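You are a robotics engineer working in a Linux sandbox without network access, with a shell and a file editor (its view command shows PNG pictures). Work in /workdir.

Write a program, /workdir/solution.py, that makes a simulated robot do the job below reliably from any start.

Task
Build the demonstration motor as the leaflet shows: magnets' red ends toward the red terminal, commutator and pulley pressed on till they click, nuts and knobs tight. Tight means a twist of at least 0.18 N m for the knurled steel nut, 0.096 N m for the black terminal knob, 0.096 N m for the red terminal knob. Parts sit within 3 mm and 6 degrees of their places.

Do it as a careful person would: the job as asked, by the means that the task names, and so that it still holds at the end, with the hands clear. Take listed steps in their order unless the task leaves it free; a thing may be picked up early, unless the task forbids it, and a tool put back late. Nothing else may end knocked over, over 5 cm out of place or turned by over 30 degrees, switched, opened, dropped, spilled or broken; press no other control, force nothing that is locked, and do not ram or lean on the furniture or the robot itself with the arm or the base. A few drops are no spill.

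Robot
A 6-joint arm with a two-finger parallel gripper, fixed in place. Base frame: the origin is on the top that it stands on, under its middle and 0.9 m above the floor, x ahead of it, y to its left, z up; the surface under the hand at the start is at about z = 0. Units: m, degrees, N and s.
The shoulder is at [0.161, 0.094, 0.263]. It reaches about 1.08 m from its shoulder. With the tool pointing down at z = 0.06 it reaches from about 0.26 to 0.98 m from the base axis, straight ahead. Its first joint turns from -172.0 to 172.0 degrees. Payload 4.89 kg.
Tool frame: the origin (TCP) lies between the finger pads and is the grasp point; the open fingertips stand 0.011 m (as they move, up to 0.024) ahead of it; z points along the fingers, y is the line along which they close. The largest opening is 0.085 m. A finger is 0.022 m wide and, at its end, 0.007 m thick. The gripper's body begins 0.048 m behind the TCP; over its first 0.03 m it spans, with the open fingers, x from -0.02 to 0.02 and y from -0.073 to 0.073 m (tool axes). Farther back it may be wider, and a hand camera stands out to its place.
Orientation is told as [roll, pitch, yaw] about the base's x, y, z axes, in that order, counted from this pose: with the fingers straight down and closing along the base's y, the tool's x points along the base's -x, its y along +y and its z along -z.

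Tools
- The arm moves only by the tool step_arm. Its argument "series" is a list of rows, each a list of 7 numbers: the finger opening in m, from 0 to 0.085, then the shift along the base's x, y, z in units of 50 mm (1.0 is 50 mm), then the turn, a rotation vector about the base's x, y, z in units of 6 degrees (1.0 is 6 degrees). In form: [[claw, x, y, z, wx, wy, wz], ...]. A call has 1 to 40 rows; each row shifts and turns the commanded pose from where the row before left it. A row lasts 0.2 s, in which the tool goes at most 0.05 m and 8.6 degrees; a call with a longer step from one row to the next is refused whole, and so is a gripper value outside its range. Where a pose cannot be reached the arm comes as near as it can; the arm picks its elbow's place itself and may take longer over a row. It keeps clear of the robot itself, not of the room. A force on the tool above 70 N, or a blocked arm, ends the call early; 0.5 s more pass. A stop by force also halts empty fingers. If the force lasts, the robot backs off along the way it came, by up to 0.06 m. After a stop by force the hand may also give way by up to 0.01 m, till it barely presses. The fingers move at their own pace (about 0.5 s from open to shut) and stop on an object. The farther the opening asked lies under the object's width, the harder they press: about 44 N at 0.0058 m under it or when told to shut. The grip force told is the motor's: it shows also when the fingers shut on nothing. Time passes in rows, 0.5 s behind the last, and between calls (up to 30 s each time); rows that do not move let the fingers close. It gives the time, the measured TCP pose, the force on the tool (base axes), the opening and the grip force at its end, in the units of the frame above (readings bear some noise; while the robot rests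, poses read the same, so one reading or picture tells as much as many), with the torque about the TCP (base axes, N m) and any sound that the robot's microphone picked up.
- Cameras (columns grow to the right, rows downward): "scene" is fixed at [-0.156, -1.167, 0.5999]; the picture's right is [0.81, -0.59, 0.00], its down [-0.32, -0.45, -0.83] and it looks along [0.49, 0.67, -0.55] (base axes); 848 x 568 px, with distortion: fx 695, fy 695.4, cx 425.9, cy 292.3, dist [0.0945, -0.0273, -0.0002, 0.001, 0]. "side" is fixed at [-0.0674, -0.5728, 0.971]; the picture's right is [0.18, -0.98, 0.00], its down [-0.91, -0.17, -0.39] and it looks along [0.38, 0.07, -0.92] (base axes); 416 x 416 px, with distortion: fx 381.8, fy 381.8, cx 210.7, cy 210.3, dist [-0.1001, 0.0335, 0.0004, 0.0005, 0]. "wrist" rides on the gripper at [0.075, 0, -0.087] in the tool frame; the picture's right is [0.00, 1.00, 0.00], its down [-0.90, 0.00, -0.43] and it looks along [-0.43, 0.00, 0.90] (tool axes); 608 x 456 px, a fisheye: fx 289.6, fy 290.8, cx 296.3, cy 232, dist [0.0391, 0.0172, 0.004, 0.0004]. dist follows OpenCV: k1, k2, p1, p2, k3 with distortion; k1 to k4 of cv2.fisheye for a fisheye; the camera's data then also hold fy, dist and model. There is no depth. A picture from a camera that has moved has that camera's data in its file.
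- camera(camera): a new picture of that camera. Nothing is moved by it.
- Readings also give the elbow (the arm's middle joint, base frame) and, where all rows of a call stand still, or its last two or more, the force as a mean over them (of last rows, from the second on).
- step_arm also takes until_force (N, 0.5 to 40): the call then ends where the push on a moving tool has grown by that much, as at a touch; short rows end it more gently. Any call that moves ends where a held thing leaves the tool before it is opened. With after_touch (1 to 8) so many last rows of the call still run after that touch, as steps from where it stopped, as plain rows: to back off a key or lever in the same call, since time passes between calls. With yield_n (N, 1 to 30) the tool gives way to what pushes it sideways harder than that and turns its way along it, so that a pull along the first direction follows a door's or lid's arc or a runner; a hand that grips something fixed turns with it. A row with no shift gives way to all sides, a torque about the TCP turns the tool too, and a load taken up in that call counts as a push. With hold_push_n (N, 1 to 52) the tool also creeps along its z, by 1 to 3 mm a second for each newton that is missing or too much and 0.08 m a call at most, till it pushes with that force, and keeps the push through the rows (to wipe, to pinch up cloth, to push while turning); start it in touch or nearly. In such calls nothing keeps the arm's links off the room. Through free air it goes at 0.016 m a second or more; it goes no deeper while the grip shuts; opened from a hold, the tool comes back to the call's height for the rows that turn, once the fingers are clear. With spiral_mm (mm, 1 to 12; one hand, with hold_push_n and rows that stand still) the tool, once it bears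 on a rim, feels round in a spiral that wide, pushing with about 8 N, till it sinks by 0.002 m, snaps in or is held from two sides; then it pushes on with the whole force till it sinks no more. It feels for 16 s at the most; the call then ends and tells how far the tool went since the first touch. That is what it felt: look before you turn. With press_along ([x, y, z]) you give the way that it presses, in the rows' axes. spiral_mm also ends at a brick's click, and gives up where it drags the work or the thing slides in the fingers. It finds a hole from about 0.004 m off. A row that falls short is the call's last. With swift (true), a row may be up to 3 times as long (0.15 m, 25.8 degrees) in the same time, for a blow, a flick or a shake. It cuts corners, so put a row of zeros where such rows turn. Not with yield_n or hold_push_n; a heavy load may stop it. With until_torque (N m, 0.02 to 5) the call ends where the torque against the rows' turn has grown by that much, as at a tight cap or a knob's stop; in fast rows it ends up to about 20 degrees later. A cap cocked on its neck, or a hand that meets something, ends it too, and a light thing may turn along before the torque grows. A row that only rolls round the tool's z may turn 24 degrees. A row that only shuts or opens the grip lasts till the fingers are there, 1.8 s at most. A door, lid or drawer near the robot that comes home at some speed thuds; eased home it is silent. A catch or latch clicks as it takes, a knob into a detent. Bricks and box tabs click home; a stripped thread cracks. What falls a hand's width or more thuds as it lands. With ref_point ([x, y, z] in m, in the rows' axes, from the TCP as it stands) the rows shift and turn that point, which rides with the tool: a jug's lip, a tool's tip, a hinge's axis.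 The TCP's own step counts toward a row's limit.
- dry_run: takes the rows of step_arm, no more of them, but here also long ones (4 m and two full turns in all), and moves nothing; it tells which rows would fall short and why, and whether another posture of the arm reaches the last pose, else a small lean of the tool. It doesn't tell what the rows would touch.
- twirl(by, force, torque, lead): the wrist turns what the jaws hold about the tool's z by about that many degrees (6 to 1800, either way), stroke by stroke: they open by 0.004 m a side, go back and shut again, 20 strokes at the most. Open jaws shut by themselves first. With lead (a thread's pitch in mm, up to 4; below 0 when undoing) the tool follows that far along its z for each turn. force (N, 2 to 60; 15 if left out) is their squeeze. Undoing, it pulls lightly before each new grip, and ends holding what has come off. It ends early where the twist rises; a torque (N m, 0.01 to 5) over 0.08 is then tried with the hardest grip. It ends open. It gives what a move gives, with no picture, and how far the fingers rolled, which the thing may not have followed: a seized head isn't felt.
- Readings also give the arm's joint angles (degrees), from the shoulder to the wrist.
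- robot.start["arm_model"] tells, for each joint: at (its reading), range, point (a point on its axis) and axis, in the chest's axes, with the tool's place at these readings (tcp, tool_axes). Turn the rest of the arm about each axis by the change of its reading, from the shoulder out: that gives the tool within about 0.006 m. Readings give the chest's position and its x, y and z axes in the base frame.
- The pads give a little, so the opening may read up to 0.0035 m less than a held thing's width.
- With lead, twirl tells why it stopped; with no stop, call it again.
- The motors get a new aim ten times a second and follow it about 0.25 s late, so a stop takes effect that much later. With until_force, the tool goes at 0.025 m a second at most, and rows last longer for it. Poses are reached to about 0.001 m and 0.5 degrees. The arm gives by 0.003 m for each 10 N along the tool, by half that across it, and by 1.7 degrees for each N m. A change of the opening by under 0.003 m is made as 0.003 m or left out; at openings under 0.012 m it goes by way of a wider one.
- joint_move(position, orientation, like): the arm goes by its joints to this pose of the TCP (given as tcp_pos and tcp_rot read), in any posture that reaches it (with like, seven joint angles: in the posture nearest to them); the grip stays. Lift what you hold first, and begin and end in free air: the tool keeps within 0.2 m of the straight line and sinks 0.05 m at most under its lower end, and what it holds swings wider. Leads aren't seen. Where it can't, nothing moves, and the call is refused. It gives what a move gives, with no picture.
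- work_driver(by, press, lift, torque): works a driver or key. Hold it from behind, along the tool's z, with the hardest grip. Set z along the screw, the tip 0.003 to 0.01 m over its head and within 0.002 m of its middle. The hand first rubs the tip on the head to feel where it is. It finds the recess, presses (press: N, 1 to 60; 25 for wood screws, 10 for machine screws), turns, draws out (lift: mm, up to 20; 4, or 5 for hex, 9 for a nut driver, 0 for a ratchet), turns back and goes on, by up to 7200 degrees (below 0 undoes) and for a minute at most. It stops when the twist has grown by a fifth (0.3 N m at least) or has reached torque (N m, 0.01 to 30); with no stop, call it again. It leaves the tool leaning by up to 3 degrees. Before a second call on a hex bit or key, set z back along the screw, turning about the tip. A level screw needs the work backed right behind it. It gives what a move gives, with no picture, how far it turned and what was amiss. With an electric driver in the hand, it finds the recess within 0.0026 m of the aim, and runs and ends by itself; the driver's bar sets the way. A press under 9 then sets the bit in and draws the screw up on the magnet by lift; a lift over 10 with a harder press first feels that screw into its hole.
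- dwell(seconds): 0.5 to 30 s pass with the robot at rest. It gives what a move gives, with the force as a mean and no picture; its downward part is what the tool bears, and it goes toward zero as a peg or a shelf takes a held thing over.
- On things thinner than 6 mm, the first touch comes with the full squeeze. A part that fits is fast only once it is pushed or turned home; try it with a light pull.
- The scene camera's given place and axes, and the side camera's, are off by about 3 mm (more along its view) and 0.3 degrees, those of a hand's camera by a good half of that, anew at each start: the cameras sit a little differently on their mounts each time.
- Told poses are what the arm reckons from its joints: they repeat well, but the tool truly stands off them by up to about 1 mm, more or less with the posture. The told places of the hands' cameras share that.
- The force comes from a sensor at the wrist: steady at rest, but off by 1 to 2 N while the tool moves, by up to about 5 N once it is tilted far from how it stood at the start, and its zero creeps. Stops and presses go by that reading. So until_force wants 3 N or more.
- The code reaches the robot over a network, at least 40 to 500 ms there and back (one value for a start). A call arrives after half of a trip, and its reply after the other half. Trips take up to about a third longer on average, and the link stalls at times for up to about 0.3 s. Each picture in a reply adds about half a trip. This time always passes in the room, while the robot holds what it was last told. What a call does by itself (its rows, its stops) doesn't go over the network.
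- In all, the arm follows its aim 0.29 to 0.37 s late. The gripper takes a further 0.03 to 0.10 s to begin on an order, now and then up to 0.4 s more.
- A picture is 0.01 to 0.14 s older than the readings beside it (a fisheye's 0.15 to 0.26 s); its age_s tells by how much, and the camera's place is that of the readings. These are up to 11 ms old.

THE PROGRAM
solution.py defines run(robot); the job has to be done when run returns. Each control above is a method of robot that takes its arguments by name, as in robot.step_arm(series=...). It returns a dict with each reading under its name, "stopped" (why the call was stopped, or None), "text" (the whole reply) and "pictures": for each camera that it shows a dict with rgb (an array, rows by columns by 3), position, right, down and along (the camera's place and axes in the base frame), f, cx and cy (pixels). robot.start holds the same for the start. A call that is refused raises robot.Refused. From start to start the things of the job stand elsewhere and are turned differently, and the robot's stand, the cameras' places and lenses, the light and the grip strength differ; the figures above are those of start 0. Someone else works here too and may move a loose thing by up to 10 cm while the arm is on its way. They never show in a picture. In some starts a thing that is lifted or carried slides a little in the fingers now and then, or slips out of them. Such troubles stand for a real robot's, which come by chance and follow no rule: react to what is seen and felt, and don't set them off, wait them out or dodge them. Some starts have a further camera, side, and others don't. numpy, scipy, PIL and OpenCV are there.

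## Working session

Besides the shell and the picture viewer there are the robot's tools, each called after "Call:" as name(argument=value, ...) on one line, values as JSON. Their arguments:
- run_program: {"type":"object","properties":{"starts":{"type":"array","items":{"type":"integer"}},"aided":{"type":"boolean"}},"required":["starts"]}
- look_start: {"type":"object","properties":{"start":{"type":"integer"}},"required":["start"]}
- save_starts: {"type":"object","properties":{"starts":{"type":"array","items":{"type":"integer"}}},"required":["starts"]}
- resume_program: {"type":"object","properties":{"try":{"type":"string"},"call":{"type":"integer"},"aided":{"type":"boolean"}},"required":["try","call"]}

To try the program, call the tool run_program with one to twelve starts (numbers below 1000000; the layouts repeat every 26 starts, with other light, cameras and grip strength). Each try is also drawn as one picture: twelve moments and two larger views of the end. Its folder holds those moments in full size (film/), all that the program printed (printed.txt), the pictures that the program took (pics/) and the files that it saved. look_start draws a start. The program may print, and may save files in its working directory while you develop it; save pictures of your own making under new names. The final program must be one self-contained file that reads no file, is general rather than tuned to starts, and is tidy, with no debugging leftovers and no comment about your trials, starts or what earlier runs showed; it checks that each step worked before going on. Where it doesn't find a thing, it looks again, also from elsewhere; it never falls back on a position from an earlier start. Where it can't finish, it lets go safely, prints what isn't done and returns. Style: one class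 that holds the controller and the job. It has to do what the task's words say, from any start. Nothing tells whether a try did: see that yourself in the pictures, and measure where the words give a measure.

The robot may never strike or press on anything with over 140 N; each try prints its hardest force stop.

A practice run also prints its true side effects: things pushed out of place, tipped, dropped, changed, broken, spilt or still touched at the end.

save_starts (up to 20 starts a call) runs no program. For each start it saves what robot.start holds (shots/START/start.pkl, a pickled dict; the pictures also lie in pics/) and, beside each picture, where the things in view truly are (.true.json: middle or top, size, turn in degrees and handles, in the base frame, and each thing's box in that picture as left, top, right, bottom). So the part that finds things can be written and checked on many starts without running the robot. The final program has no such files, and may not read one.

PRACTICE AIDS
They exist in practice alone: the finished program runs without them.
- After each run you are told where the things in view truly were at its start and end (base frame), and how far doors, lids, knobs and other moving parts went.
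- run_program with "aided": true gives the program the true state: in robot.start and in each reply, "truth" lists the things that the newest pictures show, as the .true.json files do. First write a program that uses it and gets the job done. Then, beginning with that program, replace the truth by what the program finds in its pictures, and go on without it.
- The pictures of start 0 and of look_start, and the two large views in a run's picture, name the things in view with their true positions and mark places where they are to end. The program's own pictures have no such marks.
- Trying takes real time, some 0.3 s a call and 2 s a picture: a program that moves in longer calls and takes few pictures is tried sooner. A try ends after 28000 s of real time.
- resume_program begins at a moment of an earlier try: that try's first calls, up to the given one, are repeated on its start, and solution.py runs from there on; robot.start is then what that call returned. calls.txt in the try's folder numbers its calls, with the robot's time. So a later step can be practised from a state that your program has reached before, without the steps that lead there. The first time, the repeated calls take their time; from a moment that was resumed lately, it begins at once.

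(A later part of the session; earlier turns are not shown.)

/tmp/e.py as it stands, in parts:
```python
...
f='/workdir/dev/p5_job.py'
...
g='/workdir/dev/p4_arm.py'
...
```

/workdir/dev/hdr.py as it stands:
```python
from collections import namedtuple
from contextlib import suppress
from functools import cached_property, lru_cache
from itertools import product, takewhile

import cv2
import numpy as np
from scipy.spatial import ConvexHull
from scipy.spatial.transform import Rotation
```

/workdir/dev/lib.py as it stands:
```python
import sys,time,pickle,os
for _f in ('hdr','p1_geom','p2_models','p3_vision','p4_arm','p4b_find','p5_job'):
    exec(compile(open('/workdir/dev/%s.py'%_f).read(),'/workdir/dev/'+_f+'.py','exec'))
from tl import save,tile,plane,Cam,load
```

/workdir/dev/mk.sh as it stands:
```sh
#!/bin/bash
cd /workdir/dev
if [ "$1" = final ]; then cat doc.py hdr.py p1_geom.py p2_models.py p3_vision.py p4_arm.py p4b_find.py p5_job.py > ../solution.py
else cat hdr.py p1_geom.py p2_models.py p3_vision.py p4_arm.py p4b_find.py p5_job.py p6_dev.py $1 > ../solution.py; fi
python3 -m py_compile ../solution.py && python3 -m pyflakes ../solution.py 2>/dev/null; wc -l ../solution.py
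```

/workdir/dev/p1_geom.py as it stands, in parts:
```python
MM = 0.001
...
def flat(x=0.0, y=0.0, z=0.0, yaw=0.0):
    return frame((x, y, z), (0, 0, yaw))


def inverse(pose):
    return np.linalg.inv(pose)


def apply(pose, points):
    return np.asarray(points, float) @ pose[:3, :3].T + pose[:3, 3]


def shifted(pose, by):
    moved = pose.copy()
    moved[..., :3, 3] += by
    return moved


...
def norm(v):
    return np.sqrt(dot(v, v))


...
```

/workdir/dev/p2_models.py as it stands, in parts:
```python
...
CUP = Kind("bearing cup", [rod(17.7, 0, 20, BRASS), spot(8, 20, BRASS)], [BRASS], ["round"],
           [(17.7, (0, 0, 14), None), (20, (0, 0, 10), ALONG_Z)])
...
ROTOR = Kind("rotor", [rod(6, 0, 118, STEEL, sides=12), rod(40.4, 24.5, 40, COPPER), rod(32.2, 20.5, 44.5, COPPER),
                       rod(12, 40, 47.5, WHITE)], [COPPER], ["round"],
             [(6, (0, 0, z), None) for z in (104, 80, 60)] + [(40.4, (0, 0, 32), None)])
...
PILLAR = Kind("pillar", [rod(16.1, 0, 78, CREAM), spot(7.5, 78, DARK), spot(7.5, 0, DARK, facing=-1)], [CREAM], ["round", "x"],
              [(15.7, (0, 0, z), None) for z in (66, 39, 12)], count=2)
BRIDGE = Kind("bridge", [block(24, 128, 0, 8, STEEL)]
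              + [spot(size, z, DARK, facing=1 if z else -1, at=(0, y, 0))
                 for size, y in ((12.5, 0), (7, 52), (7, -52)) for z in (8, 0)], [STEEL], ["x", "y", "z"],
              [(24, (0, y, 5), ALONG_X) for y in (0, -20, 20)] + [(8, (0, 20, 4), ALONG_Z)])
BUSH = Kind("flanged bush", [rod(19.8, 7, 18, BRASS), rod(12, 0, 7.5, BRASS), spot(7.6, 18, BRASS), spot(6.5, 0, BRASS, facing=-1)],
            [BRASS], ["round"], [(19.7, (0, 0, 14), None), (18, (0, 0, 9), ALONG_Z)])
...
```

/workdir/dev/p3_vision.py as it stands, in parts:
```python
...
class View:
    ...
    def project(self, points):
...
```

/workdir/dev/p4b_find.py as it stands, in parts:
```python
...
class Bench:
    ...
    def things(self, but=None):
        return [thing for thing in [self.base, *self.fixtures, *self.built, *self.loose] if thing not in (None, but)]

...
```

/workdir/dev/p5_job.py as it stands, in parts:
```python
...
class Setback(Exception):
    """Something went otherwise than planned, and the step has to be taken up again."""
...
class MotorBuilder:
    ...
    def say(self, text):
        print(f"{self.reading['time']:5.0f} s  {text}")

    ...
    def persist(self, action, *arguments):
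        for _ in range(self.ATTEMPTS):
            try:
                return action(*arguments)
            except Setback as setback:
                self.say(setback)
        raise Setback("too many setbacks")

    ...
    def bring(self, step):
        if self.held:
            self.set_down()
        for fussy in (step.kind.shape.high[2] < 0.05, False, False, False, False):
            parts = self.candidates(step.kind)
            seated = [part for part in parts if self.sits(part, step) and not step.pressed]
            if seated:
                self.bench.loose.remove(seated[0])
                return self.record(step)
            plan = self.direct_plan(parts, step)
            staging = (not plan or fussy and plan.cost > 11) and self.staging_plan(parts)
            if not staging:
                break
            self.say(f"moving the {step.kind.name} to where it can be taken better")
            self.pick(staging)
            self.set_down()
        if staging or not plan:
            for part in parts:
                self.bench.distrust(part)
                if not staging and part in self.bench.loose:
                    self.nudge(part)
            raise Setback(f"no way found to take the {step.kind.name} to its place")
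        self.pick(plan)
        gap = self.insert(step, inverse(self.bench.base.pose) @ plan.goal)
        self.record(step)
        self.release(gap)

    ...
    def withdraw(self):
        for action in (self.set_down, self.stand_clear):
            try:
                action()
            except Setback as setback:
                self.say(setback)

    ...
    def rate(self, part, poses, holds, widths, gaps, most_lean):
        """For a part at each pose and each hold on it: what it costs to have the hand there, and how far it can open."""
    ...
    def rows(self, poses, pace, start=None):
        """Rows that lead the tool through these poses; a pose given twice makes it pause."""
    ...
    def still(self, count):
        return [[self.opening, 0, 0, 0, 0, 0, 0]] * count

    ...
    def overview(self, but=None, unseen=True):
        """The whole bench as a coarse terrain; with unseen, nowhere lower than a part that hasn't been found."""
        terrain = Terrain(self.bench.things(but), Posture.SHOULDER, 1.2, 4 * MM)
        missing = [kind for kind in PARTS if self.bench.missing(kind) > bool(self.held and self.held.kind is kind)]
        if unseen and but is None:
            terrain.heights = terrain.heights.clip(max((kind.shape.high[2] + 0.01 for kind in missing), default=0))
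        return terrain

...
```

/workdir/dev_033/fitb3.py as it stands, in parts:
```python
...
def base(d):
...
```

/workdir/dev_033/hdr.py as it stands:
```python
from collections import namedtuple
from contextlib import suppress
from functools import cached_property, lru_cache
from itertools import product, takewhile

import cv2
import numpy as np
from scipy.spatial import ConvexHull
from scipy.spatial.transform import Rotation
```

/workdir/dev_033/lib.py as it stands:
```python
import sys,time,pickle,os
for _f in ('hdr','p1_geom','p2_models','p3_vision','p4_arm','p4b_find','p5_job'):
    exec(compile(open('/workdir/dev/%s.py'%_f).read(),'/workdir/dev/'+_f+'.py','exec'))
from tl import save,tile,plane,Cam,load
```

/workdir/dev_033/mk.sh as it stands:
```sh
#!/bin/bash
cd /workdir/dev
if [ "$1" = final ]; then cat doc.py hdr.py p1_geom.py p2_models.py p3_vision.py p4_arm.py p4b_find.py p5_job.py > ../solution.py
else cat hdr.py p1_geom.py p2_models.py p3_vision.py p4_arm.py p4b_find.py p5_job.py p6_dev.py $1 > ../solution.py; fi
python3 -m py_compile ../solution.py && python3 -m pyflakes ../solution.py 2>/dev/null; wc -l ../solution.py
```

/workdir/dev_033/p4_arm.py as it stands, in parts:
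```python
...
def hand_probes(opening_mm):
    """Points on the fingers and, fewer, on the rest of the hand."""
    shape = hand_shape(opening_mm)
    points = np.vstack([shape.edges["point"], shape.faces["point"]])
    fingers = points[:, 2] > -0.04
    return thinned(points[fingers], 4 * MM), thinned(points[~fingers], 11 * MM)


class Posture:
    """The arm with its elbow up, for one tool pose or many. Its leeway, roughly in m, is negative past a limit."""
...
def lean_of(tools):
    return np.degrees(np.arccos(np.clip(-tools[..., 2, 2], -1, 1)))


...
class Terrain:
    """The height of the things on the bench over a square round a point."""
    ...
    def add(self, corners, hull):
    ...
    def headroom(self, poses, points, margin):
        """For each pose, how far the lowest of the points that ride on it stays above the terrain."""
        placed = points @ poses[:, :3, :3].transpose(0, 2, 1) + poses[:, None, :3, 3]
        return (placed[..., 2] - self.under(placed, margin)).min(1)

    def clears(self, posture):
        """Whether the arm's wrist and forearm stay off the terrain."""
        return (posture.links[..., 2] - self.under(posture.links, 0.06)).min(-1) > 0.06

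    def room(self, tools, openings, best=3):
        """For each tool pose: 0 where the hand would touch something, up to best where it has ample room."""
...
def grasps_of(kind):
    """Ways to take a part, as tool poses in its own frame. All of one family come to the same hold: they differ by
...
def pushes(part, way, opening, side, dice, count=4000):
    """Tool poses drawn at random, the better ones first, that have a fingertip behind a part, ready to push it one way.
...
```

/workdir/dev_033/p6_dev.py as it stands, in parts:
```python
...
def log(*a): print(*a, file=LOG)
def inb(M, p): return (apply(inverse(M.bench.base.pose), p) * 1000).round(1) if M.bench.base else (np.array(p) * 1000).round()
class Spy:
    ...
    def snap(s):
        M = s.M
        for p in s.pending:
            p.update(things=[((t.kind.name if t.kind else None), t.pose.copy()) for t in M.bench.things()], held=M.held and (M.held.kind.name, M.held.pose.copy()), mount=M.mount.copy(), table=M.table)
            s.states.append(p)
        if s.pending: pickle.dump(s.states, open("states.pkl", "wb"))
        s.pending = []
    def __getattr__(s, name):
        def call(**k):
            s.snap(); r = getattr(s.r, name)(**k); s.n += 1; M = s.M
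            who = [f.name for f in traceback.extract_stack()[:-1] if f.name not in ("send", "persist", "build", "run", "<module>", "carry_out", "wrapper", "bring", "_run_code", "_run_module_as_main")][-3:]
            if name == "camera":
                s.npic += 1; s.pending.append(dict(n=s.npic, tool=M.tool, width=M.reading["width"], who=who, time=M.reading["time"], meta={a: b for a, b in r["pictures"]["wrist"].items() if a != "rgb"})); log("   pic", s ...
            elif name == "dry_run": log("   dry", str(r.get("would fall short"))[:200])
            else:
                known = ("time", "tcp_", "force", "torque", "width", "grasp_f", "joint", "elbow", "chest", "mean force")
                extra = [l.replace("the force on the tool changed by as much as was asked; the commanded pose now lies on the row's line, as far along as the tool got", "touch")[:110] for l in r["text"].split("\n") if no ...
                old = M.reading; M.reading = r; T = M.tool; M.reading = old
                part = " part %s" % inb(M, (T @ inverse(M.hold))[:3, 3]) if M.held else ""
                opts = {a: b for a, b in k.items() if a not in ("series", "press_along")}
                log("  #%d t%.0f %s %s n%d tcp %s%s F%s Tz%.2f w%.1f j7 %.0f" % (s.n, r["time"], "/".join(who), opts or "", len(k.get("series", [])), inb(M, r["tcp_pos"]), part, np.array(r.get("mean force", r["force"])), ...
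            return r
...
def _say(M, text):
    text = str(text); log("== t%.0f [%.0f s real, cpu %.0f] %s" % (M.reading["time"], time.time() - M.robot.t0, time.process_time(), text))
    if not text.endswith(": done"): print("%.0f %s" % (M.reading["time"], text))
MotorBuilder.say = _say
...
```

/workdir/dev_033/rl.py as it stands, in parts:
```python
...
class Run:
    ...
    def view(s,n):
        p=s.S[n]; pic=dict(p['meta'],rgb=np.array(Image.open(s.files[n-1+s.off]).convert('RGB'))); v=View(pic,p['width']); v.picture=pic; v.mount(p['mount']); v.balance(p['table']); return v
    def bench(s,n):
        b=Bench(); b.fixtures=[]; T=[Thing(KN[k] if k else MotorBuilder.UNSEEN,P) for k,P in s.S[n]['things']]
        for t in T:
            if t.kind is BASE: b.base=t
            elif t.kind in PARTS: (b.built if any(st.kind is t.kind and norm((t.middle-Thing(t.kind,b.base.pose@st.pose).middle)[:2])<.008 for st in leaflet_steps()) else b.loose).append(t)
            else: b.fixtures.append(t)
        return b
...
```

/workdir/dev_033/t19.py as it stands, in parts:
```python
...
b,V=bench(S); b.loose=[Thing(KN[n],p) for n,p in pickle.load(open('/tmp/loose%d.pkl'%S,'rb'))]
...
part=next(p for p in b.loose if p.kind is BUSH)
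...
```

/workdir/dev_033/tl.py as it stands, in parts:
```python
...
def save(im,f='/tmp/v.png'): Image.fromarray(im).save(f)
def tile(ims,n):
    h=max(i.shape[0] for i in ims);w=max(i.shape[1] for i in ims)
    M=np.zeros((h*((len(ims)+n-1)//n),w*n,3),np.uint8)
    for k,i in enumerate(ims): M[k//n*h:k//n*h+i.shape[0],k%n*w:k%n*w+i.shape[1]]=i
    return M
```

View /tmp/v.png

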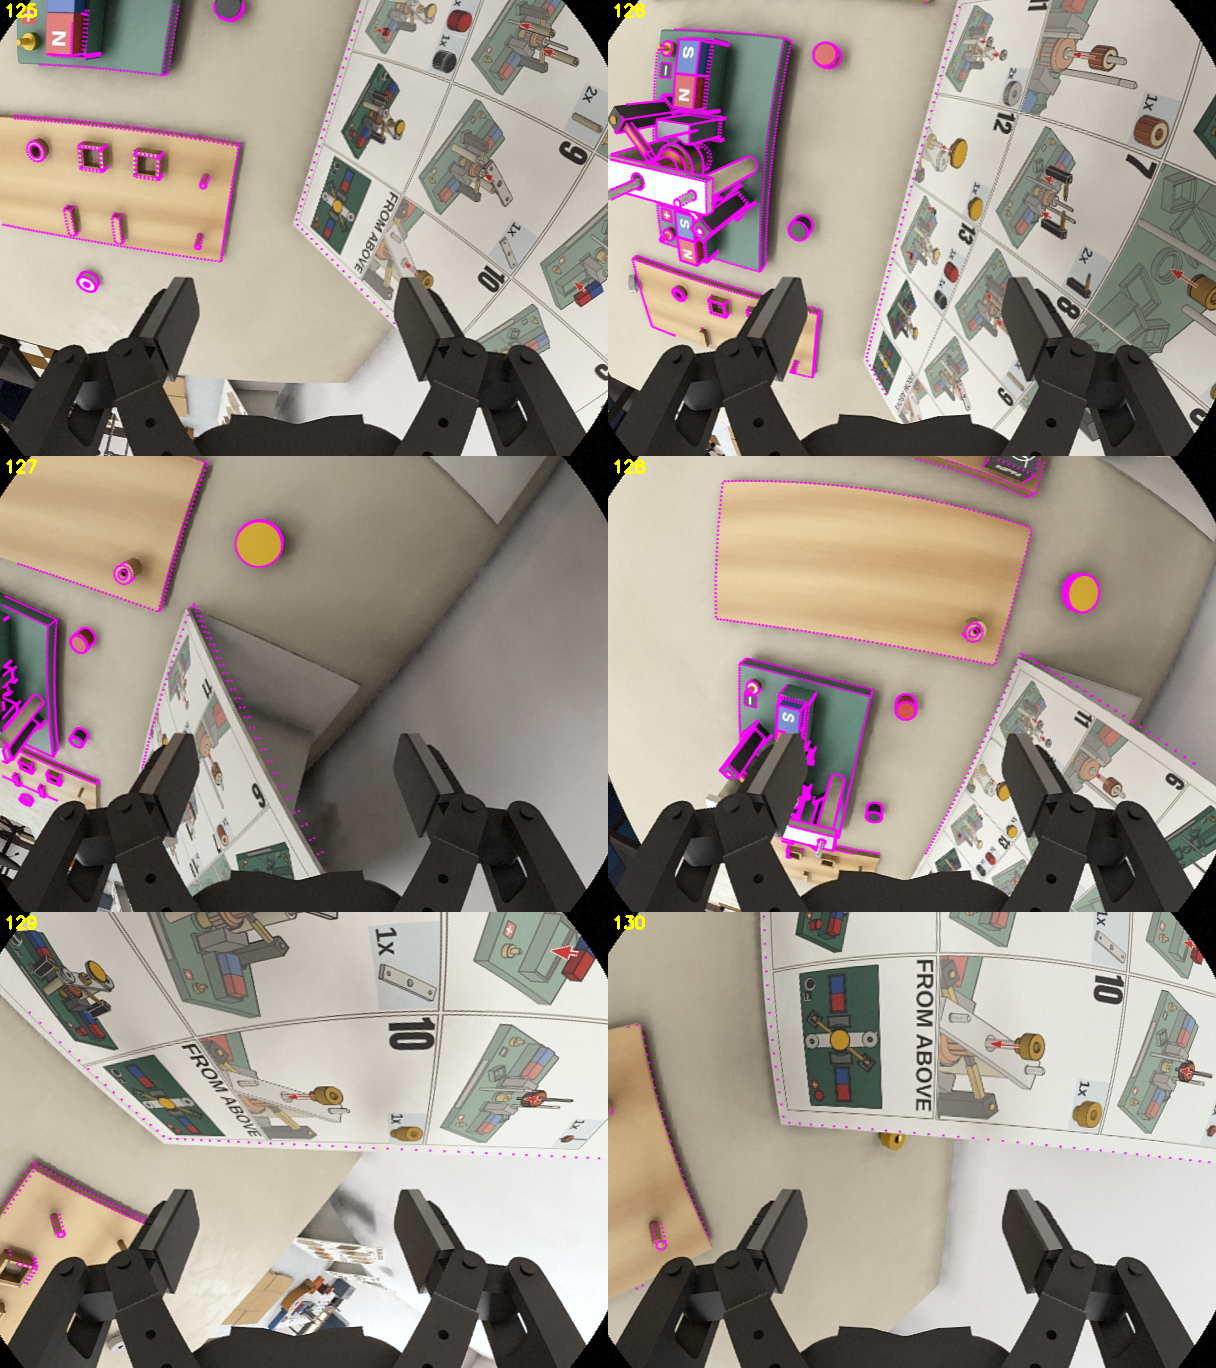

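```bash
cd /workdir/dev; cat > t23.py <<'E'
from t19 import *
B=b.base.pose; g=grasps_of(BUSH)
print('column',apply(inverse(B),Posture.SHOULDER)*1000, 'bush',apply(inverse(B),part.middle)*1000)
for dy in range(10,-101,-10):
    row=''
    for dx in range(-30,51,10):
        P=shifted(part.pose,B[:3,:3]@[dx*MM,dy*MM,0]); c=M.rate(part,[P],g.tool,g.width,M.PICK_GAPS,70)[0][0]+g.cost
        row+='%5.0f'%c.min() if np.isfinite(c.min()) else '    .'
    print('%4d'%dy,row)
others, itself = Terrain(b.things(but=part), part.middle), Terrain([part], part.middle, 0.14); overview=M.overview(but=part); dice=np.random.default_rng(0)
for a in range(225,361,15):
  for opening,side in ((0,0),(.07,1),(.07,-1)):
    way=B[:3,:3]@flat(yaw=a)[:3,0]; tools=pushes(part,way,opening,side,dice,100000); n=[]
    for share in (0,.5,1):
        st=way*.03*share; posture=Posture(shifted(tools,st)); tools=tools[(posture.leeway>.002)&overview.clears(posture)]; n.append(len(tools))
        for terrain,offset in product([others] if share else [others,itself],(np.eye(4),M.BACK_OFF)):
            tools=tools[terrain.room(shifted(tools,st)@offset,[opening],1)>0]; n.append(len(tools))
    tools = tools[itself.headroom(shifted(tools, way * 0.012), hand_probes(round(opening / MM))[0], 0) < -2 * MM]
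    print(a,opening,side,n,len(tools),[int(x) for x in lean_of(tools[:5])])
E
python3 t23.py
```

```text
column [-632.52 -188.92  263.  ] bush [273.13 288.54   8.92]
  10     .    .    .    .    .    .    .    .    .
   0     .    .    .    .    .    .    .    .    .
 -10     .    .    .    .    .    .    .    .    .
 -20     .    .    .    .    .    .    .    .    .
 -30     .    .    .    .    .    .    .    .    .
 -40     .    .    .    .    .    .    .    .    .
 -50     .    .    .   18   12   23   11   11   12
 -60     .    .    .   12   10    9    8    7    8
 -70     .    .    .    9    6    6    6    6    6
 -80     .    .   16    7    4    5    5    5    5
 -90     8    9    7    5    4    4    4    5    5
-100     4    4    4    3    4    4    4    4    4
225 0 0 [714, 0, 0, 0, 0, 0, 0, 0, 0, 0, 0] 0 []
225 0.07 1 [724, 0, 0, 0, 0, 0, 0, 0, 0, 0, 0] 0 []
225 0.07 -1 [698, 0, 0, 0, 0, 0, 0, 0, 0, 0, 0] 0 []
240 0 0 [773, 0, 0, 0, 0, 0, 0, 0, 0, 0, 0] 0 []
240 0.07 1 [787, 0, 0, 0, 0, 0, 0, 0, 0, 0, 0] 0 []
240 0.07 -1 [720, 0, 0, 0, 0, 0, 0, 0, 0, 0, 0] 0 []
255 0 0 [796, 0, 0, 0, 0, 0, 0, 0, 0, 0, 0] 0 []
255 0.07 1 [856, 0, 0, 0, 0, 0, 0, 0, 0, 0, 0] 0 []
255 0.07 -1 [824, 0, 0, 0, 0, 0, 0, 0, 0, 0, 0] 0 []
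270 0 0 [939, 0, 0, 0, 0, 0, 0, 0, 0, 0, 0] 0 []
270 0.07 1 [1061, 0, 0, 0, 0, 0, 0, 0, 0, 0, 0] 0 []
270 0.07 -1 [992, 0, 0, 0, 0, 0, 0, 0, 0, 0, 0] 0 []
285 0 0 [1305, 0, 0, 0, 0, 0, 0, 0, 0, 0, 0] 0 []
285 0.07 1 [1224, 0, 0, 0, 0, 0, 0, 0, 0, 0, 0] 0 []
285 0.07 -1 [1195, 0, 0, 0, 0, 0, 0, 0, 0, 0, 0] 0 []
300 0 0 [1644, 0, 0, 0, 0, 0, 0, 0, 0, 0, 0] 0 []
300 0.07 1 [1499, 0, 0, 0, 0, 0, 0, 0, 0, 0, 0] 0 []
300 0.07 -1 [1521, 0, 0, 0, 0, 0, 0, 0, 0, 0, 0] 0 []
315 0 0 [2035, 0, 0, 0, 0, 0, 0, 0, 0, 0, 0] 0 []
315 0.07 1 [1792, 0, 0, 0, 0, 0, 0, 0, 0, 0, 0] 0 []
315 0.07 -1 [1783, 0, 0, 0, 0, 0, 0, 0, 0, 0, 0] 0 []
330 0 0 [2389, 0, 0, 0, 0, 0, 0, 0, 0, 0, 0] 0 []
330 0.07 1 [2111, 0, 0, 0, 0, 0, 0, 0, 0, 0, 0] 0 []
330 0.07 -1 [2126, 0, 0, 0, 0, 0, 0, 0, 0, 0, 0] 0 []
345 0 0 [2857, 0, 0, 0, 0, 0, 0, 0, 0, 0, 0] 0 []
345 0.07 1 [2502, 0, 0, 0, 0, 0, 0, 0, 0, 0, 0] 0 []
345 0.07 -1 [2493, 0, 0, 0, 0, 0, 0, 0, 0, 0, 0] 0 []
360 0 0 [3062, 0, 0, 0, 0, 0, 0, 0, 0, 0, 0] 0 []
360 0.07 1 [2768, 0, 0, 0, 0, 0, 0, 0, 0, 0, 0] 0 []
360 0.07 -1 [2752, 0, 0, 0, 0, 0, 0, 0, 0, 0, 0] 0 []
```

```bash
cd /workdir/dev; cat > x6.py <<'E'
DICE = np.random.default_rng(int(abs(hash(__import__("os").getcwd())) % 100000)); DROPPED = set(); SHARE = 0.9
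_send = MotorBuilder.send
def send(self, rows, **options):
    who = [f.name for f in traceback.extract_stack()[-3:-1]]
    if self.held and who == ["insert", "travel"] and self.todo[0].name not in DROPPED and len(rows) <= 40:
        DROPPED.add(self.todo[0].name)
        if DICE.random() < SHARE:
            k = int(DICE.integers(3, len(rows) + 1)); wide = min(self.width + 0.012, 0.085)
            rest = (rows[k:] + self.still(2))[:2]; part, self.held = self.held, None
            _send(self, rows[:k] + [[wide] + r[1:] for r in rest]); self.opening = wide
            part.pose = self.tool @ inverse(self.hold); self.lost.append(part.middle)
            raise Setback(f"DROP {self.todo[0].name} row {k}/{len(rows)} at {inb(self, part.middle)}")
    return _send(self, rows, **options)
MotorBuilder.send = send
MotorBuilder.ATTEMPTS = 7
def run(robot):
    spy = Spy(robot); M = spy.M = MotorBuilder(spy)
    for s in M.steps: s.twist = 0
    M.persist(M.take_stock); fails = 0
    while M.todo and fails < 3:
        try: M.persist(M.advance)
        except Setback as e:
            step = M.todo.pop(0); M.say("FAILED " + step.name); fails += 1 + 2 * (step.kind in (CUP, ROTOR, PILLAR, BRIDGE))
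        except Exception: log(traceback.format_exc()); print(traceback.format_exc()[-900:]); break
    M.withdraw(); spy.snap()
E
sed -i 's/"carry_out", "wrapper"/"advance", "wrapper"/' p6_dev.py; sed -i 's/    if not text.endswith(": done"): print("%.0f %s" % (M.reading\["time"\], text))/    if not text.endswith(": done") and "DROP" not in text and "moving the" not in text: print("%.0f %s" % (M.reading["time"], text))/' p6_dev.py; ./mk.sh x6.py
```

```text
2240 ../solution.py
```

Call:
run_program(starts=[1,7,12,20])

```text
start 1: the program ran to its end; ended at 2268 s after 1062 calls; force stops 0; side effects: none; picture: runs/034_start1/film.png
truly, at the start (base frame, m): bearing cup middle [0.026, -0.511, 0.01], turned -115.0 degrees; wound rotor middle [0.475, -0.359, 0.059], turned -78.0 degrees; pole shoe middle [0.206, -0.468, 0.032], turned 63.0 degrees; bar magnet middle [0.325, -0.341, 0.016], turned 75.0 degrees; brush holder middle [0.329, -0.818, 0.043], turned 90.0 degrees; bridge pillar middle [0.382, -0.804, 0.048], turned -90.0 degrees; pole shoe middle [0.366, -0.538, 0.023], turned -106.0 degrees; bar magnet middle [0.131, -0.386, 0.017], turned -64.0 degrees; brush holder middle [0.275, -0.818, 0.043], turned 90.0 degrees; bridge pillar middle [0.382, -0.87, 0.048], turned -90.0 degrees; bearing bridge middle [0.267, -0.875, 0.022], turned -90.0 degrees; flanged bush middle [0.021, -0.736, 0.009], turned 107.0 degrees; copper commutator middle [0.128, -0.472, 0.017], turned -160.0 degrees; knurled steel nut middle [0.087, -0.652, 0.007], turned 103.0 degrees; black terminal knob middle [0.363, -0.591, 0.009], turned 77.0 degrees; knurled steel nut middle [0.002, -0.82, 0.007], turned 109.0 degrees
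truly, at the end (base frame, m): bearing cup middle [0.232, -0.625, 0.03], turned 79.0 degrees; wound rotor middle [0.231, -0.625, 0.083], turned 104.0 degrees; pole shoe middle [0.232, -0.655, 0.043], turned -90.0 degrees; bar magnet middle [0.232, -0.55, 0.046], turned -90.0 degrees; brush holder middle [0.262, -0.649, 0.054], turned -40.0 degrees; bridge pillar middle [0.18, -0.625, 0.059], turned 150.0 degrees; pole shoe middle [0.232, -0.595, 0.043], turned 90.0 degrees; bar magnet middle [0.232, -0.7, 0.046], turned -90.0 degrees; brush holder middle [0.202, -0.6, 0.054], turned 140.0 degrees; bridge pillar middle [0.284, -0.625, 0.059], turned -139.0 degrees; bearing bridge middle [0.231, -0.625, 0.102], turned 90.0 degrees; flanged bush middle [0.231, -0.625, 0.107], turned -15.0 degrees; copper commutator middle [0.231, -0.625, 0.08], turned -119.0 degrees; knurled steel nut middle [0.284, -0.625, 0.118], turned 117.0 degrees; black terminal knob middle [0.184, -0.529, 0.043], turned 93.0 degrees; knurled steel nut middle [0.18, -0.625, 0.118], turned 128.0 degrees
1031 the first brush holder didn't go in
1072 something isn't where it was

start 7: the program ran to its end; ended at 2715 s after 1154 calls; force stops 0; side effects: none; picture: runs/034_start7/film.png
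truly, at the start (base frame, m): bearing cup middle [0.348, -0.591, 0.01], turned 160.0 degrees; wound rotor middle [0.289, -0.32, 0.068], turned 23.0 degrees; pole shoe middle [0.22, -0.264, 0.018], turned 89.0 degrees; bar magnet middle [0.351, -0.51, 0.008], turned -89.0 degrees; brush holder middle [0.336, -0.778, 0.043], turned 86.0 degrees; bridge pillar middle [0.39, -0.767, 0.048], turned -94.0 degrees; pole shoe middle [0.186, -0.442, 0.019], turned 91.0 degrees; bar magnet middle [-0.004, -0.514, 0.008], turned -155.0 degrees; brush holder middle [0.282, -0.774, 0.043], turned 86.0 degrees; bridge pillar middle [0.386, -0.833, 0.048], turned -94.0 degrees; bearing bridge middle [0.271, -0.83, 0.022], turned -94.0 degrees; flanged bush middle [0.048, -0.61, 0.009], turned 146.0 degrees; copper commutator middle [0.111, -0.469, 0.008], turned -38.0 degrees; knurled steel nut middle [0.04, -0.84, 0.007], turned 78.0 degrees; black terminal knob middle [0.098, -0.626, 0.009], turned 172.0 degrees; knurled steel nut middle [0.272, -0.923, 0.007], turned 84.0 degrees
truly, at the end (base frame, m): bearing cup middle [0.231, -0.575, 0.03], turned -94.0 degrees; wound rotor middle [0.231, -0.575, 0.083], turned 3.0 degrees; pole shoe middle [0.231, -0.544, 0.043], turned 90.0 degrees; bar magnet middle [0.231, -0.65, 0.046], turned -90.0 degrees; brush holder middle [0.261, -0.6, 0.054], turned -41.0 degrees; bridge pillar middle [0.38, -0.699, 0.008], turned -129.0 degrees; pole shoe middle [0.231, -0.605, 0.043], turned -90.0 degrees; bar magnet middle [0.231, -0.5, 0.046], turned -90.0 degrees; brush holder middle [0.142, -0.515, 0.027], turned -85.0 degrees; bridge pillar middle [0.283, -0.575, 0.059], turned -133.0 degrees; bearing bridge middle [0.27, -0.83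, 0.022], turned -94.0 degrees; flanged bush middle [0.048, -0.61, 0.009], turned 146.0 degrees; copper commutator middle [0.231, -0.575, 0.08], turned 72.0 degrees; knurled steel nut middle [0.04, -0.84, 0.007], turned 78.0 degrees; black terminal knob middle [0.098, -0.626, 0.009], turned 172.0 degrees; knurled steel nut middle [0.272, -0.923, 0.007], turned 84.0 degrees
149 taking the bearing cup: the hand met something
670 the bar magnet slipped out of the fingers
991 something isn't where it was
1113 pushing the brush holder into the open
1133 no way found to take the brush holder to its place
1150 pushing the brush holder into the open
1174 no way found to take the brush holder to its place
1190 pushing the brush holder into the open
1211 no way found to take the brush holder to its place
1227 pushing the brush holder into the open
1245 no way found to take the brush holder to its place
1259 pushing the brush holder into the open
1280 no way found to take the brush holder to its place
1280 FAILED second brush holder
1516 no pillar was found
1680 no pillar was found
1902 no pillar was found
2136 no pillar was found
2316 no pillar was found
2534 no pillar was found
2704 no pillar was found
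2704 FAILED second pillar

start 12: the program ran to its end; ended at 1995 s after 1023 calls; force stops 0; side effects: none; picture: runs/034_start12/film.png
truly, at the start (base frame, m): bearing cup middle [0.129, -0.494, 0.01], turned 11.0 degrees; wound rotor middle [0.531, -0.384, 0.059], turned -38.0 degrees; pole shoe middle [0.077, -0.365, 0.023], turned -47.0 degrees; bar magnet middle [0.369, -0.509, 0.008], turned -164.0 degrees; brush holder middle [0.215, -0.851, 0.043], turned 98.0 degrees; bridge pillar middle [0.265, -0.83, 0.048], turned -82.0 degrees; pole shoe middle [0.0, -0.478, 0.023], turned 1.0 degrees; bar magnet middle [0.267, -0.351, 0.017], turned 126.0 degrees; brush holder middle [0.161, -0.858, 0.043], turned 98.0 degrees; bridge pillar middle [0.274, -0.895, 0.048], turned -82.0 degrees; bearing bridge middle [0.161, -0.916, 0.022], turned -82.0 degrees; flanged bush middle [0.089, -0.67, 0.009], turned -175.0 degrees; copper commutator middle [0.361, -0.593, 0.008], turned 48.0 degrees; knurled steel nut middle [0.357, -0.796, 0.007], turned 30.0 degrees; black terminal knob middle [0.35, -0.668, 0.009], turned 107.0 degrees; knurled steel nut middle [0.081, -0.604, 0.007], turned -17.0 degrees
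truly, at the end (base frame, m): bearing cup middle [0.232, -0.626, 0.03], turned 116.0 degrees; wound rotor middle [0.232, -0.626, 0.083], turned 16.0 degrees; pole shoe middle [0.232, -0.595, 0.043], turned 90.0 degrees; bar magnet middle [0.232, -0.55, 0.046], turned -89.0 degrees; brush holder middle [0.202, -0.6, 0.054], turned 140.0 degrees; bridge pillar middle [0.285, -0.625, 0.059], turned -144.0 degrees; pole shoe middle [0.233, -0.66, 0.044], turned -90.0 degrees; bar magnet middle [0.267, -0.351, 0.017], turned 126.0 degrees; brush holder middle [0.262, -0.65, 0.054], turned -40.0 degrees; bridge pillar middle [0.18, -0.626, 0.059], turned -156.0 degrees; bearing bridge middle [0.232, -0.626, 0.102], turned -90.0 degrees; flanged bush middle [0.232, -0.626, 0.107], turned -165.0 degrees; copper commutator middle [0.232, -0.626, 0.08], turned -14.0 degrees; knurled steel nut middle [0.284, -0.625, 0.118], turned 28.0 degrees; black terminal knob middle [0.184, -0.529, 0.043], turned 164.0 degrees; knurled steel nut middle [0.18, -0.625, 0.118], turned 41.0 degrees
442 the first magnet didn't go in
445 as the bar magnet is held, the hand has no room at its place
488 the first magnet didn't go in
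491 as the bar magnet is held, the hand has no room at its place
535 the first magnet didn't go in
538 as the bar magnet is held, the hand has no room at its place
600 the first magnet didn't go in
603 as the bar magnet is held, the hand has no room at its place
646 the first magnet didn't go in
681 the first magnet didn't go in
684 as the bar magnet is held, the hand has no room at its place
720 the bar magnet slipped out of the fingers
720 FAILED first magnet
946 the commutator slipped out of the fingers
1495 taking the bridge: the fingers didn't close on it as they should

start 20: the program ran to its end; ended at 2011 s after 784 calls; force stops 0; side effects: none; picture: runs/034_start20/film.png
truly, at the start (base frame, m): bearing cup middle [0.535, -0.004, 0.009], turned 36.0 degrees; wound rotor middle [0.562, -0.467, 0.059], turned 53.0 degrees; pole shoe middle [0.466, -0.122, 0.032], turned -34.0 degrees; bar magnet middle [0.357, -0.274, 0.008], turned 83.0 degrees; brush holder middle [0.867, -0.386, 0.043], turned 132.0 degrees; bridge pillar middle [0.897, -0.34, 0.048], turned -48.0 degrees; pole shoe middle [0.772, -0.3, 0.023], turned -104.0 degrees; bar magnet middle [0.664, -0.171, 0.008], turned -164.0 degrees; brush holder middle [0.827, -0.422, 0.043], turned 132.0 degrees; bridge pillar middle [0.941, -0.389, 0.048], turned -48.0 degrees; bearing bridge middle [0.859, -0.47, 0.022], turned -48.0 degrees; flanged bush middle [0.652, -0.567, 0.009], turned -68.0 degrees; copper commutator middle [0.578, -0.17, 0.017], turned -161.0 degrees; knurled steel nut middle [0.764, -0.488, 0.016], turned 129.0 degrees; black terminal knob middle [0.555, -0.395, 0.009], turned 36.0 degrees; knurled steel nut middle [0.709, -0.588, 0.007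], turned -52.0 degrees
truly, at the end (base frame, m): bearing cup middle [0.641, -0.313, 0.03], turned 128.0 degrees; wound rotor middle [0.641, -0.313, 0.083], turned 57.0 degrees; pole shoe middle [0.621, -0.292, 0.043], turned 135.0 degrees; bar magnet middle [0.589, -0.26, 0.046], turned -45.0 degrees; brush holder middle [0.681, -0.31, 0.054], turned 5.0 degrees; bridge pillar middle [0.678, -0.276, 0.075], turned -109.0 degrees; pole shoe middle [0.663, -0.334, 0.043], turned -45.0 degrees; bar magnet middle [0.694, -0.366, 0.046], turned -45.0 degrees; brush holder middle [0.678, -0.27, 0.028], turned -77.0 degrees; bridge pillar middle [0.795, -0.396, 0.017], turned -46.0 degrees; bearing bridge middle [0.86, -0.47, 0.022], turned -48.0 degrees; flanged bush middle [0.652, -0.567, 0.009], turned -68.0 degrees; copper commutator middle [0.641, -0.313, 0.08], turned -75.0 degrees; knurled steel nut middle [0.764, -0.488, 0.016], turned 129.0 degrees; black terminal knob middle [0.555, -0.395, 0.009], turned 36.0 degrees; knurled steel nut middle [0.709, -0.588, 0.007], turned -52.0 degrees
739 pushing the brush holder into the open
753 no way found to take the brush holder to its place
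769 pushing the brush holder into the open
813 no way found to take the brush holder to its place
831 pushing the brush holder into the open
874 no way found to take the brush holder to its place
891 no way found to take the brush holder to its place
934 no way found to take the brush holder to its place
971 pushing the brush holder into the open
994 no way found to take the brush holder to its place
1014 pushing the brush holder into the open
1034 no way found to take the brush holder to its place
1034 FAILED second brush holder
1325 no pillar was found
1456 no pillar was found
1588 no pillar was found
1721 no pillar was found
1859 no pillar was found
1997 no pillar was found
1997 FAILED second pillar
```

```bash
cd /workdir/runs; for s in 1 7 12 20; do echo "--- $s"; grep "==" 034_start$s/log.txt | sed 's/\[.*cpu [0-9]*\]//; s/== //; s/ to where it can be taken better//' | cut -c1-90 | tr '\n' '|' | sed 's/|t\([0-9]*\)  DROP/\nt\1 DROP/g'; echo; done
```

```text
--- 1
t104  DROP bearing cup row 7/16 at [-40.1 -99.2 110.5]|t130  moving the bearing cup|t164  moving the bearing cup|t226  bearing cup: done
t242 DROP first pole shoe row 8/12 at [ 30.1   0.1 134.4]|t304  first pole shoe: done|t304  moving the pole shoe
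t364 DROP second pole shoe row 11/24 at [ 62.8 -58.1 132.4]|t391  moving the pole shoe|t454  second pole shoe: done
t484 DROP first magnet row 5/17 at [-98.1 -60.8  68. ]|t525  first magnet: done|t525  moving the bar magnet
t578 DROP second magnet row 18/21 at [-41.9 -88.7 123.8]|t616  second magnet: done
t639 DROP rotor row 12/21 at [-54.5  79.2 153.9]|t676  moving the rotor|t754  rotor: done|t766  moving the commutator
t816 DROP commutator row 12/19 at [ 27.6 -19.  170.3]|t896  commutator: done
t912 DROP first brush holder row 14/23 at [ 66.6  30.  107.5]|t1031  the first brush holder didn't go in|t1064  first brush holder: done|t1064  moving the brush holder|t1072  something isn't where it was|t1100  moving the brush holder
t1155 DROP second brush holder row 9/14 at [-26.9 -31.9 150.1]|t1188  moving the brush holder|t1262  second brush holder: done
t1327 DROP first pillar row 7/12 at [  0.2  51.8 180.3]|t1420  first pillar: done|t1540  moving the pillar
t1609 DROP second pillar row 12/13 at [ -0.1 -52.7 180.5]|t1640  second pillar: done
t1670 DROP bridge row 10/15 at [  0.    0.4 171.7]|t1707  moving the bridge|t1785  bridge: done
t1802 DROP flanged bush row 13/14 at [ -0.3   0.  175. ]|t1827  moving the flanged bush|t1879  moving the flanged bush|t1952  flanged bush: done
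t1971 DROP first nut row 15/16 at [ -0.2  52.3 153.3]|t1982  first nut: done
t2004 DROP second nut row 13/15 at [  0.1 -51.9 148. ]|t2016  second nut: done
t2036 DROP pulley row 7/14 at [ 10.9  50.8 160.8]|t2062  moving the pulley|t2151  pulley: done
t2166 DROP red knob row 9/9 at [ 95.9 -47.8  76.4]|t2212  red knob: done
t2227 DROP black knob row 4/14 at [-41.4  99.3 106.4]|t2264  black knob: done|
--- 7
t106  DROP bearing cup row 11/14 at [  0.    0.2 130.5]|t134  moving the bearing cup|t149  taking the bearing cup: the hand met something|t166  moving the bearing cup|t207  moving the bearing cup|t278  bearing cup: done|t310  moving the pole shoe
t366 DROP first pole shoe row 11/24 at [  89.3 -103.6   62.9]|t408  first pole shoe: done|t408  moving the pole shoe
t465 DROP second pole shoe row 5/17 at [  83.9 -139.8   60.5]|t493  moving the pole shoe|t587  second pole shoe: done|t628  first magnet: done
t642 DROP second magnet row 3/14 at [ -52.6 -156.9   37. ]|t670  the bar magnet slipped out of the fingers|t712  second magnet: done|t748  rotor: done
t764 DROP commutator row 25/27 at [-30.8 -43.9 148.9]|t796  moving the commutator|t892  commutator: done
t906 DROP first brush holder row 7/23 at [141.4  40.4  74.8]|t982  first brush holder: done|t982  moving the brush holder|t991  something isn't where it was|t1022  moving the brush holder
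t1079 DROP second brush holder row 11/15 at [-26.7 -31.7 148.2]|t1113  pushing the brush holder into the open|t1133  no way found to take the brush holder to its place|t1150  pushing the brush holder into the open|t1174  no way found to take the brush holder to its place|t1190  pushing the brush holder into the open|t1211  no way found to take the brush holder to its place|t1227  pushing the brush holder into the open|t1245  no way found to take the brush holder to its place|t1259  pushing the brush holder into the open|t1280  no way found to take the brush holder to its place|t1280  FAILED second brush holder
t1304 DROP first pillar row 3/14 at [137.2 127.3  83.4]|t1350  first pillar: done|t1516  no pillar was found|t1680  no pillar was found|t1902  no pillar was found|t2136  no pillar was found|t2316  no pillar was found|t2534  no pillar was found|t2704  no pillar was found|t2704  FAILED second pillar|
--- 12
t106  DROP bearing cup row 10/13 at [ -0.9  -0.2 118.7]|t165  bearing cup: done
t182 DROP first pole shoe row 10/18 at [-30.7 -44.6 164.3]|t239  first pole shoe: done|t239  moving the pole shoe
t298 DROP second pole shoe row 12/17 at [-29.1  -0.1 144.6]|t323  moving the pole shoe|t391  second pole shoe: done
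t406 DROP first magnet row 3/15 at [-56.2 105.1  90.7]|t442  the first magnet didn't go in|t445  as the bar magnet is held, the hand has no room at its place|t488  the first magnet didn't go in|t491  as the bar magnet is held, the hand has no room at its place|t535  the first magnet didn't go in|t538  as the bar magnet is held, the hand has no room at its place|t600  the first magnet didn't go in|t603  as the bar magnet is held, the hand has no room at its place|t646  the first magnet didn't go in|t681  the first magnet didn't go in|t684  as the bar magnet is held, the hand has no room at its place|t720  the bar magnet slipped out of the fingers|t720  FAILED first magnet
t745 DROP second magnet row 4/16 at [  56.4 -139.1   81.3]|t781  second magnet: done
t805 DROP rotor row 11/22 at [-66.7 128.4  97.8]|t872  rotor: done
t889 DROP commutator row 13/17 at [ -0.6   0.4 174.7]|t922  moving the commutator|t946  the commutator slipped out of the fingers|t1021  commutator: done
t1035 DROP first brush holder row 6/24 at [176.9  -6.8  84. ]|t1120  first brush holder: done|t1120  moving the brush holder|t1158  moving the brush holder
t1208 DROP second brush holder row 12/20 at [ -0.2 -74.7 157.9]|t1239  moving the brush holder|t1310  second brush holder: done
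t1349 DROP first pillar row 6/14 at [ 86.7  48.3 118.7]|t1396  first pillar: done
t1411 DROP second pillar row 8/15 at [ 67.8 -30.5 141. ]|t1453  second pillar: done
t1468 DROP bridge row 5/27 at [224.4 -48.8  65.2]|t1495  taking the bridge: the fingers didn't close on it as they should|t1539  bridge: done
t1554 DROP flanged bush row 4/13 at [ 32.9 -95.  125.8]|t1598  flanged bush: done|t1623  first nut: done
t1639 DROP second nut row 12/12 at [ -0.1 -51.5 147.7]|t1710  moving the knurled nut|t1752  moving the knurled nut|t1815  second nut: done
t1832 DROP pulley row 12/14 at [ -0.2  -0.5 175.9]|t1887  pulley: done
t1901 DROP red knob row 7/13 at [123.1 -27.5  70.9]|t1935  red knob: done
t1949 DROP black knob row 5/19 at [ 42.3 119.3 111.1]|t1992  black knob: done|
--- 20
t106  moving the bearing cup
t161 DROP bearing cup row 5/16 at [ -27.7 -132.8   74.1]|t203  bearing cup: done
t221 DROP first pole shoe row 11/16 at [ 29.8  -0.  107.4]|t300  first pole shoe: done|t300  moving the pole shoe
t353 DROP second pole shoe row 7/19 at [ -32.5 -129.2  101. ]|t396  second pole shoe: done|t430  first magnet: done
t445 DROP second magnet row 5/22 at [-183.3 -138.8   37.2]|t491  second magnet: done
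t514 DROP rotor row 11/12 at [  0.3   0.  174.7]|t527  rotor: done
t560 DROP commutator row 5/12 at [-47.7  22.7 132.9]|t646  commutator: done
t662 DROP first brush holder row 19/23 at [ 27.   31.2 136.8]|t739  first brush holder: done|t739  pushing the brush holder into the open|t753  no way found to take the brush holder to its place|t769  pushing the brush holder into the open|t813  no way found to take the brush holder to its place|t831  pushing the brush holder into the open|t874  no way found to take the brush holder to its place|t891  no way found to take the brush holder to its place|t934  no way found to take the brush holder to its place|t971  pushing the brush holder into the open|t994  no way found to take the brush holder to its place|t1014  pushing the brush holder into the open|t1034  no way found to take the brush holder to its place|t1034  FAILED second brush holder
t1055 DROP first pillar row 12/14 at [  0.3  52.1 180.4]|t1093  first pillar: done
t1125 DROP second pillar row 9/16 at [ 56.7 -16.9 147.5]|t1325  no pillar was found|t1456  no pillar was found|t1588  no pillar was found|t1721  no pillar was found|t1859  no pillar was found|t1997  no pillar was found|t1997  FAILED second pillar|
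```

```bash
cd /workdir/dev; awk '/DROP first pillar/,/t1516/' ../runs/034_start7/log.txt | grep -v "#\|dry" | cut -c1-140 | head -70; echo; awk '/DROP second pillar/,/t1325/' ../runs/034_start20/log.txt | grep -v "#\|dry" | cut -c1-140 | head -50
```

```text
== t1304 [2603 s real, cpu 234] DROP first pillar row 3/14 at [137.2 127.3  83.4]
   pic 225 look_round/look_at/look
   pic 226 look_round/look_at/look
   pic 227 look_round/look_at/look
   pic 228 look_round/look_at/look
   base True [ 0.6 -0.1 -0. ] -0.17 like 0.70
     guess pillar [257. 156.  48.] tilt 0 score 0.70
   find_parts missing ['pillar'] cpu 1
   plan pillar [256.6 155.5  48.1] tilt 0 cost 3.4 w16 gap 12 lean 0/0 leeway 0.026 cpu 4.3
   pic 229 pick/look
   pic 230 pick/look
   pic 231 insert/take_aim/look
   follow snug 0.66 slid [-0.2  0.2 -0.4] [-0.1 -0.1  0. ]
   base True [-0.2  0.2  0.4] 0.27 like 0.68
   pic 232 insert/lower/look
   follow snug 0.60 slid [-0.1 -0.   0.3] [-0. -0.  0.]
   pic 233 stands/look
   base True [ 0.2 -0.   0.2] -0.17 like 0.73
   confirms pillar True 1 0.67 [-0.8  0.3  0.5] at [ 0. 52. 20.]
== t1350 [2705 s real, cpu 243] first pillar: done
   pic 234 survey/look_at/look
   pic 235 survey/look_at/look
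   pic 236 survey/look_at/look
   pic 237 survey/look_at/look
   pic 238 survey/look_at/look
   pic 239 survey/look_at/look
   pic 240 survey/look_at/look
   pic 241 survey/look_at/look
   pic 242 survey/look_at/look
   review ['brush holder -0.01 GONE']
     guess brush holder [-61. -90.  26.] tilt 90 score 0.75
     guess pillar [115. 157.   8.] tilt 90 score 0.49
     guess pillar [115. 157.   9.] tilt 87 score 0.44
   find_parts missing [] cpu 12
   pic 243 look_round/look_at/look
   pic 244 look_round/look_at/look
   pic 245 look_round/look_at/look
   pic 246 look_round/look_at/look
   base True [-0.3  0.2 -1. ] 0.10 like 0.59
   find_parts missing ['pillar'] cpu 5
   pic 247 look_round/look_at/look
   pic 248 look_round/look_at/look
   pic 249 look_round/look_at/look
   pic 250 look_round/look_at/look
   base True [ 0.  -0.3  0.3] -0.01 like 0.64
     guess pillar [ 0. 52. 60.] tilt 0 score 0.64
     guess pillar [ 0. 52. 56.] tilt 2 score 0.73
   find_parts missing ['pillar'] cpu 3
   pic 251 survey/look_at/look
   pic 252 survey/look_at/look
   pic 253 survey/look_at/look
   pic 254 survey/look_at/look
   pic 255 survey/look_at/look
   pic 256 survey/look_at/look
   pic 257 survey/look_at/look
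   pic 258 survey/look_at/look
   pic 259 survey/look_at/look
     guess pillar [116. 154.   8.] tilt 90 score 0.41
     guess pillar [116. 154.   8.] tilt 90 score 0.41
   find_parts missing ['pillar'] cpu 8
   pic 260 survey/look_at/look
   pic 261 survey/look_at/look
   pic 262 survey/look_at/look
   pic 263 survey/look_at/look
   pic 264 survey/look_at/look
   pic 265 survey/look_at/look
   pic 266 survey/look_at/look

== t1125 [2336 s real, cpu 358] DROP second pillar row 9/16 at [ 56.7 -16.9 147.5]
   pic 173 look_round/look_at/look
   pic 174 look_round/look_at/look
   pic 175 look_round/look_at/look
   pic 176 look_round/look_at/look
   base True [-0.4 -0.6  0.1] 0.06 like 0.71
   review ['brush holder 0.40', 'flanged bush 0.32 GONE']
     guess pillar [-121.   10.   28.] tilt 90 score 0.39
     guess pillar [-116.   17.   47.] tilt 42 score 0.50
     guess pillar [-119.   15.   34.] tilt 84 score 0.40
     guess flanged bush [ 187. -171.    9.] tilt 0 score 0.70
   find_parts missing [] cpu 5
   pic 177 look_round/look_at/look
   pic 178 look_round/look_at/look
   pic 179 look_round/look_at/look
   pic 180 look_round/look_at/look
   base True [-0.1  0.2 -0.1] 0.06 like 0.68
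   review ['brush holder 0.40']
     guess pillar [-135.   51.   12.] tilt 90 score 0.41
     guess pillar [-135.   52.   11.] tilt 90 score 0.42
     guess pillar [-135.   50.   11.] tilt 90 score 0.41
     guess pillar [-135.   44.   12.] tilt 90 score 0.38
     guess pillar [-135.   55.   12.] tilt 90 score 0.39
     guess pillar [-135.   44.   12.] tilt 90 score 0.38
     guess pillar [-135.   52.   12.] tilt 90 score 0.41
     guess pillar [-135.   52.   12.] tilt 90 score 0.41
   find_parts missing ['pillar'] cpu 15
   pic 181 look_round/look_at/look
   pic 182 look_round/look_at/look
   pic 183 look_round/look_at/look
   pic 184 look_round/look_at/look
   base True [ 0.1 -0.   0.1] -0.06 like 0.71
     guess pillar [-182.  165.   14.] tilt 90 score 0.39
     guess pillar [-205.  165.   13.] tilt 90 score 0.39
     guess pillar [-195.  165.   13.] tilt 90 score 0.41
     guess pillar [-210.  165.   13.] tilt 90 score 0.40
   find_parts missing ['pillar'] cpu 13
   pic 185 survey/look_at/look
   pic 186 survey/look_at/look
   pic 187 survey/look_at/look
   pic 188 survey/look_at/look
   pic 189 survey/look_at/look
   pic 190 survey/look_at/look
   pic 191 survey/look_at/look
   pic 192 survey/look_at/look
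   pic 193 survey/look_at/look
     guess pillar [187. 196.   8.] tilt 90 score 0.37
     guess pillar [173. 197.   8.] tilt 90 score 0.35
   find_parts missing ['pillar'] cpu 10
   pic 194 survey/look_at/look
```

```bash
cd /workdir/dev; cat > vp.py <<'E'
from rl import *
# vp.py RUN x y z(base mm) size_mm n...
r=Run(sys.argv[1]); ims=[]; S=300
for a in sys.argv[6:]:
    n=int(a); v=r.view(n); P=apply(r.bench(n).base.pose,np.array(list(map(float,sys.argv[2:5])))*MM); z=S/(float(sys.argv[5])*MM/norm(P-v.eye)*290)
    lo=v.project(P)-S/2/z; im=cv2.warpAffine((255*(v.picture['rgb']/255.)**.75).astype(np.uint8),np.array([[z,0,-lo[0]*z],[0,z,-lo[1]*z]]),(S,S),flags=cv2.INTER_CUBIC)
    cv2.putText(im,str(n),(4,16),0,.55,(255,255,0),2); ims.append(im)
save(tile(ims,4))
E
python3 vp.py 034_start7 124 149 8 160 225 226 227 228 243 244 245 246; cp /tmp/v.png /tmp/v1.png; python3 -c "
from rl import *
r=Run('034_start20'); print(apply(inverse(r.bench(173).base.pose),[.795,-.396,.017])*1000)"; python3 vp.py 034_start20 168 50 17 160 173 174 175 176 188 189 190 197;  python3 -c "
from PIL import Image
a=Image.open('/tmp/v1.png');b=Image.open('/tmp/v.png');c=Image.new('RGB',(a.width,a.height+b.height));c.paste(a,(0,0));c.paste(b,(0,a.height));c.save('/tmp/v.png')"
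```

```text
[166.9   50.45  17.22]
```

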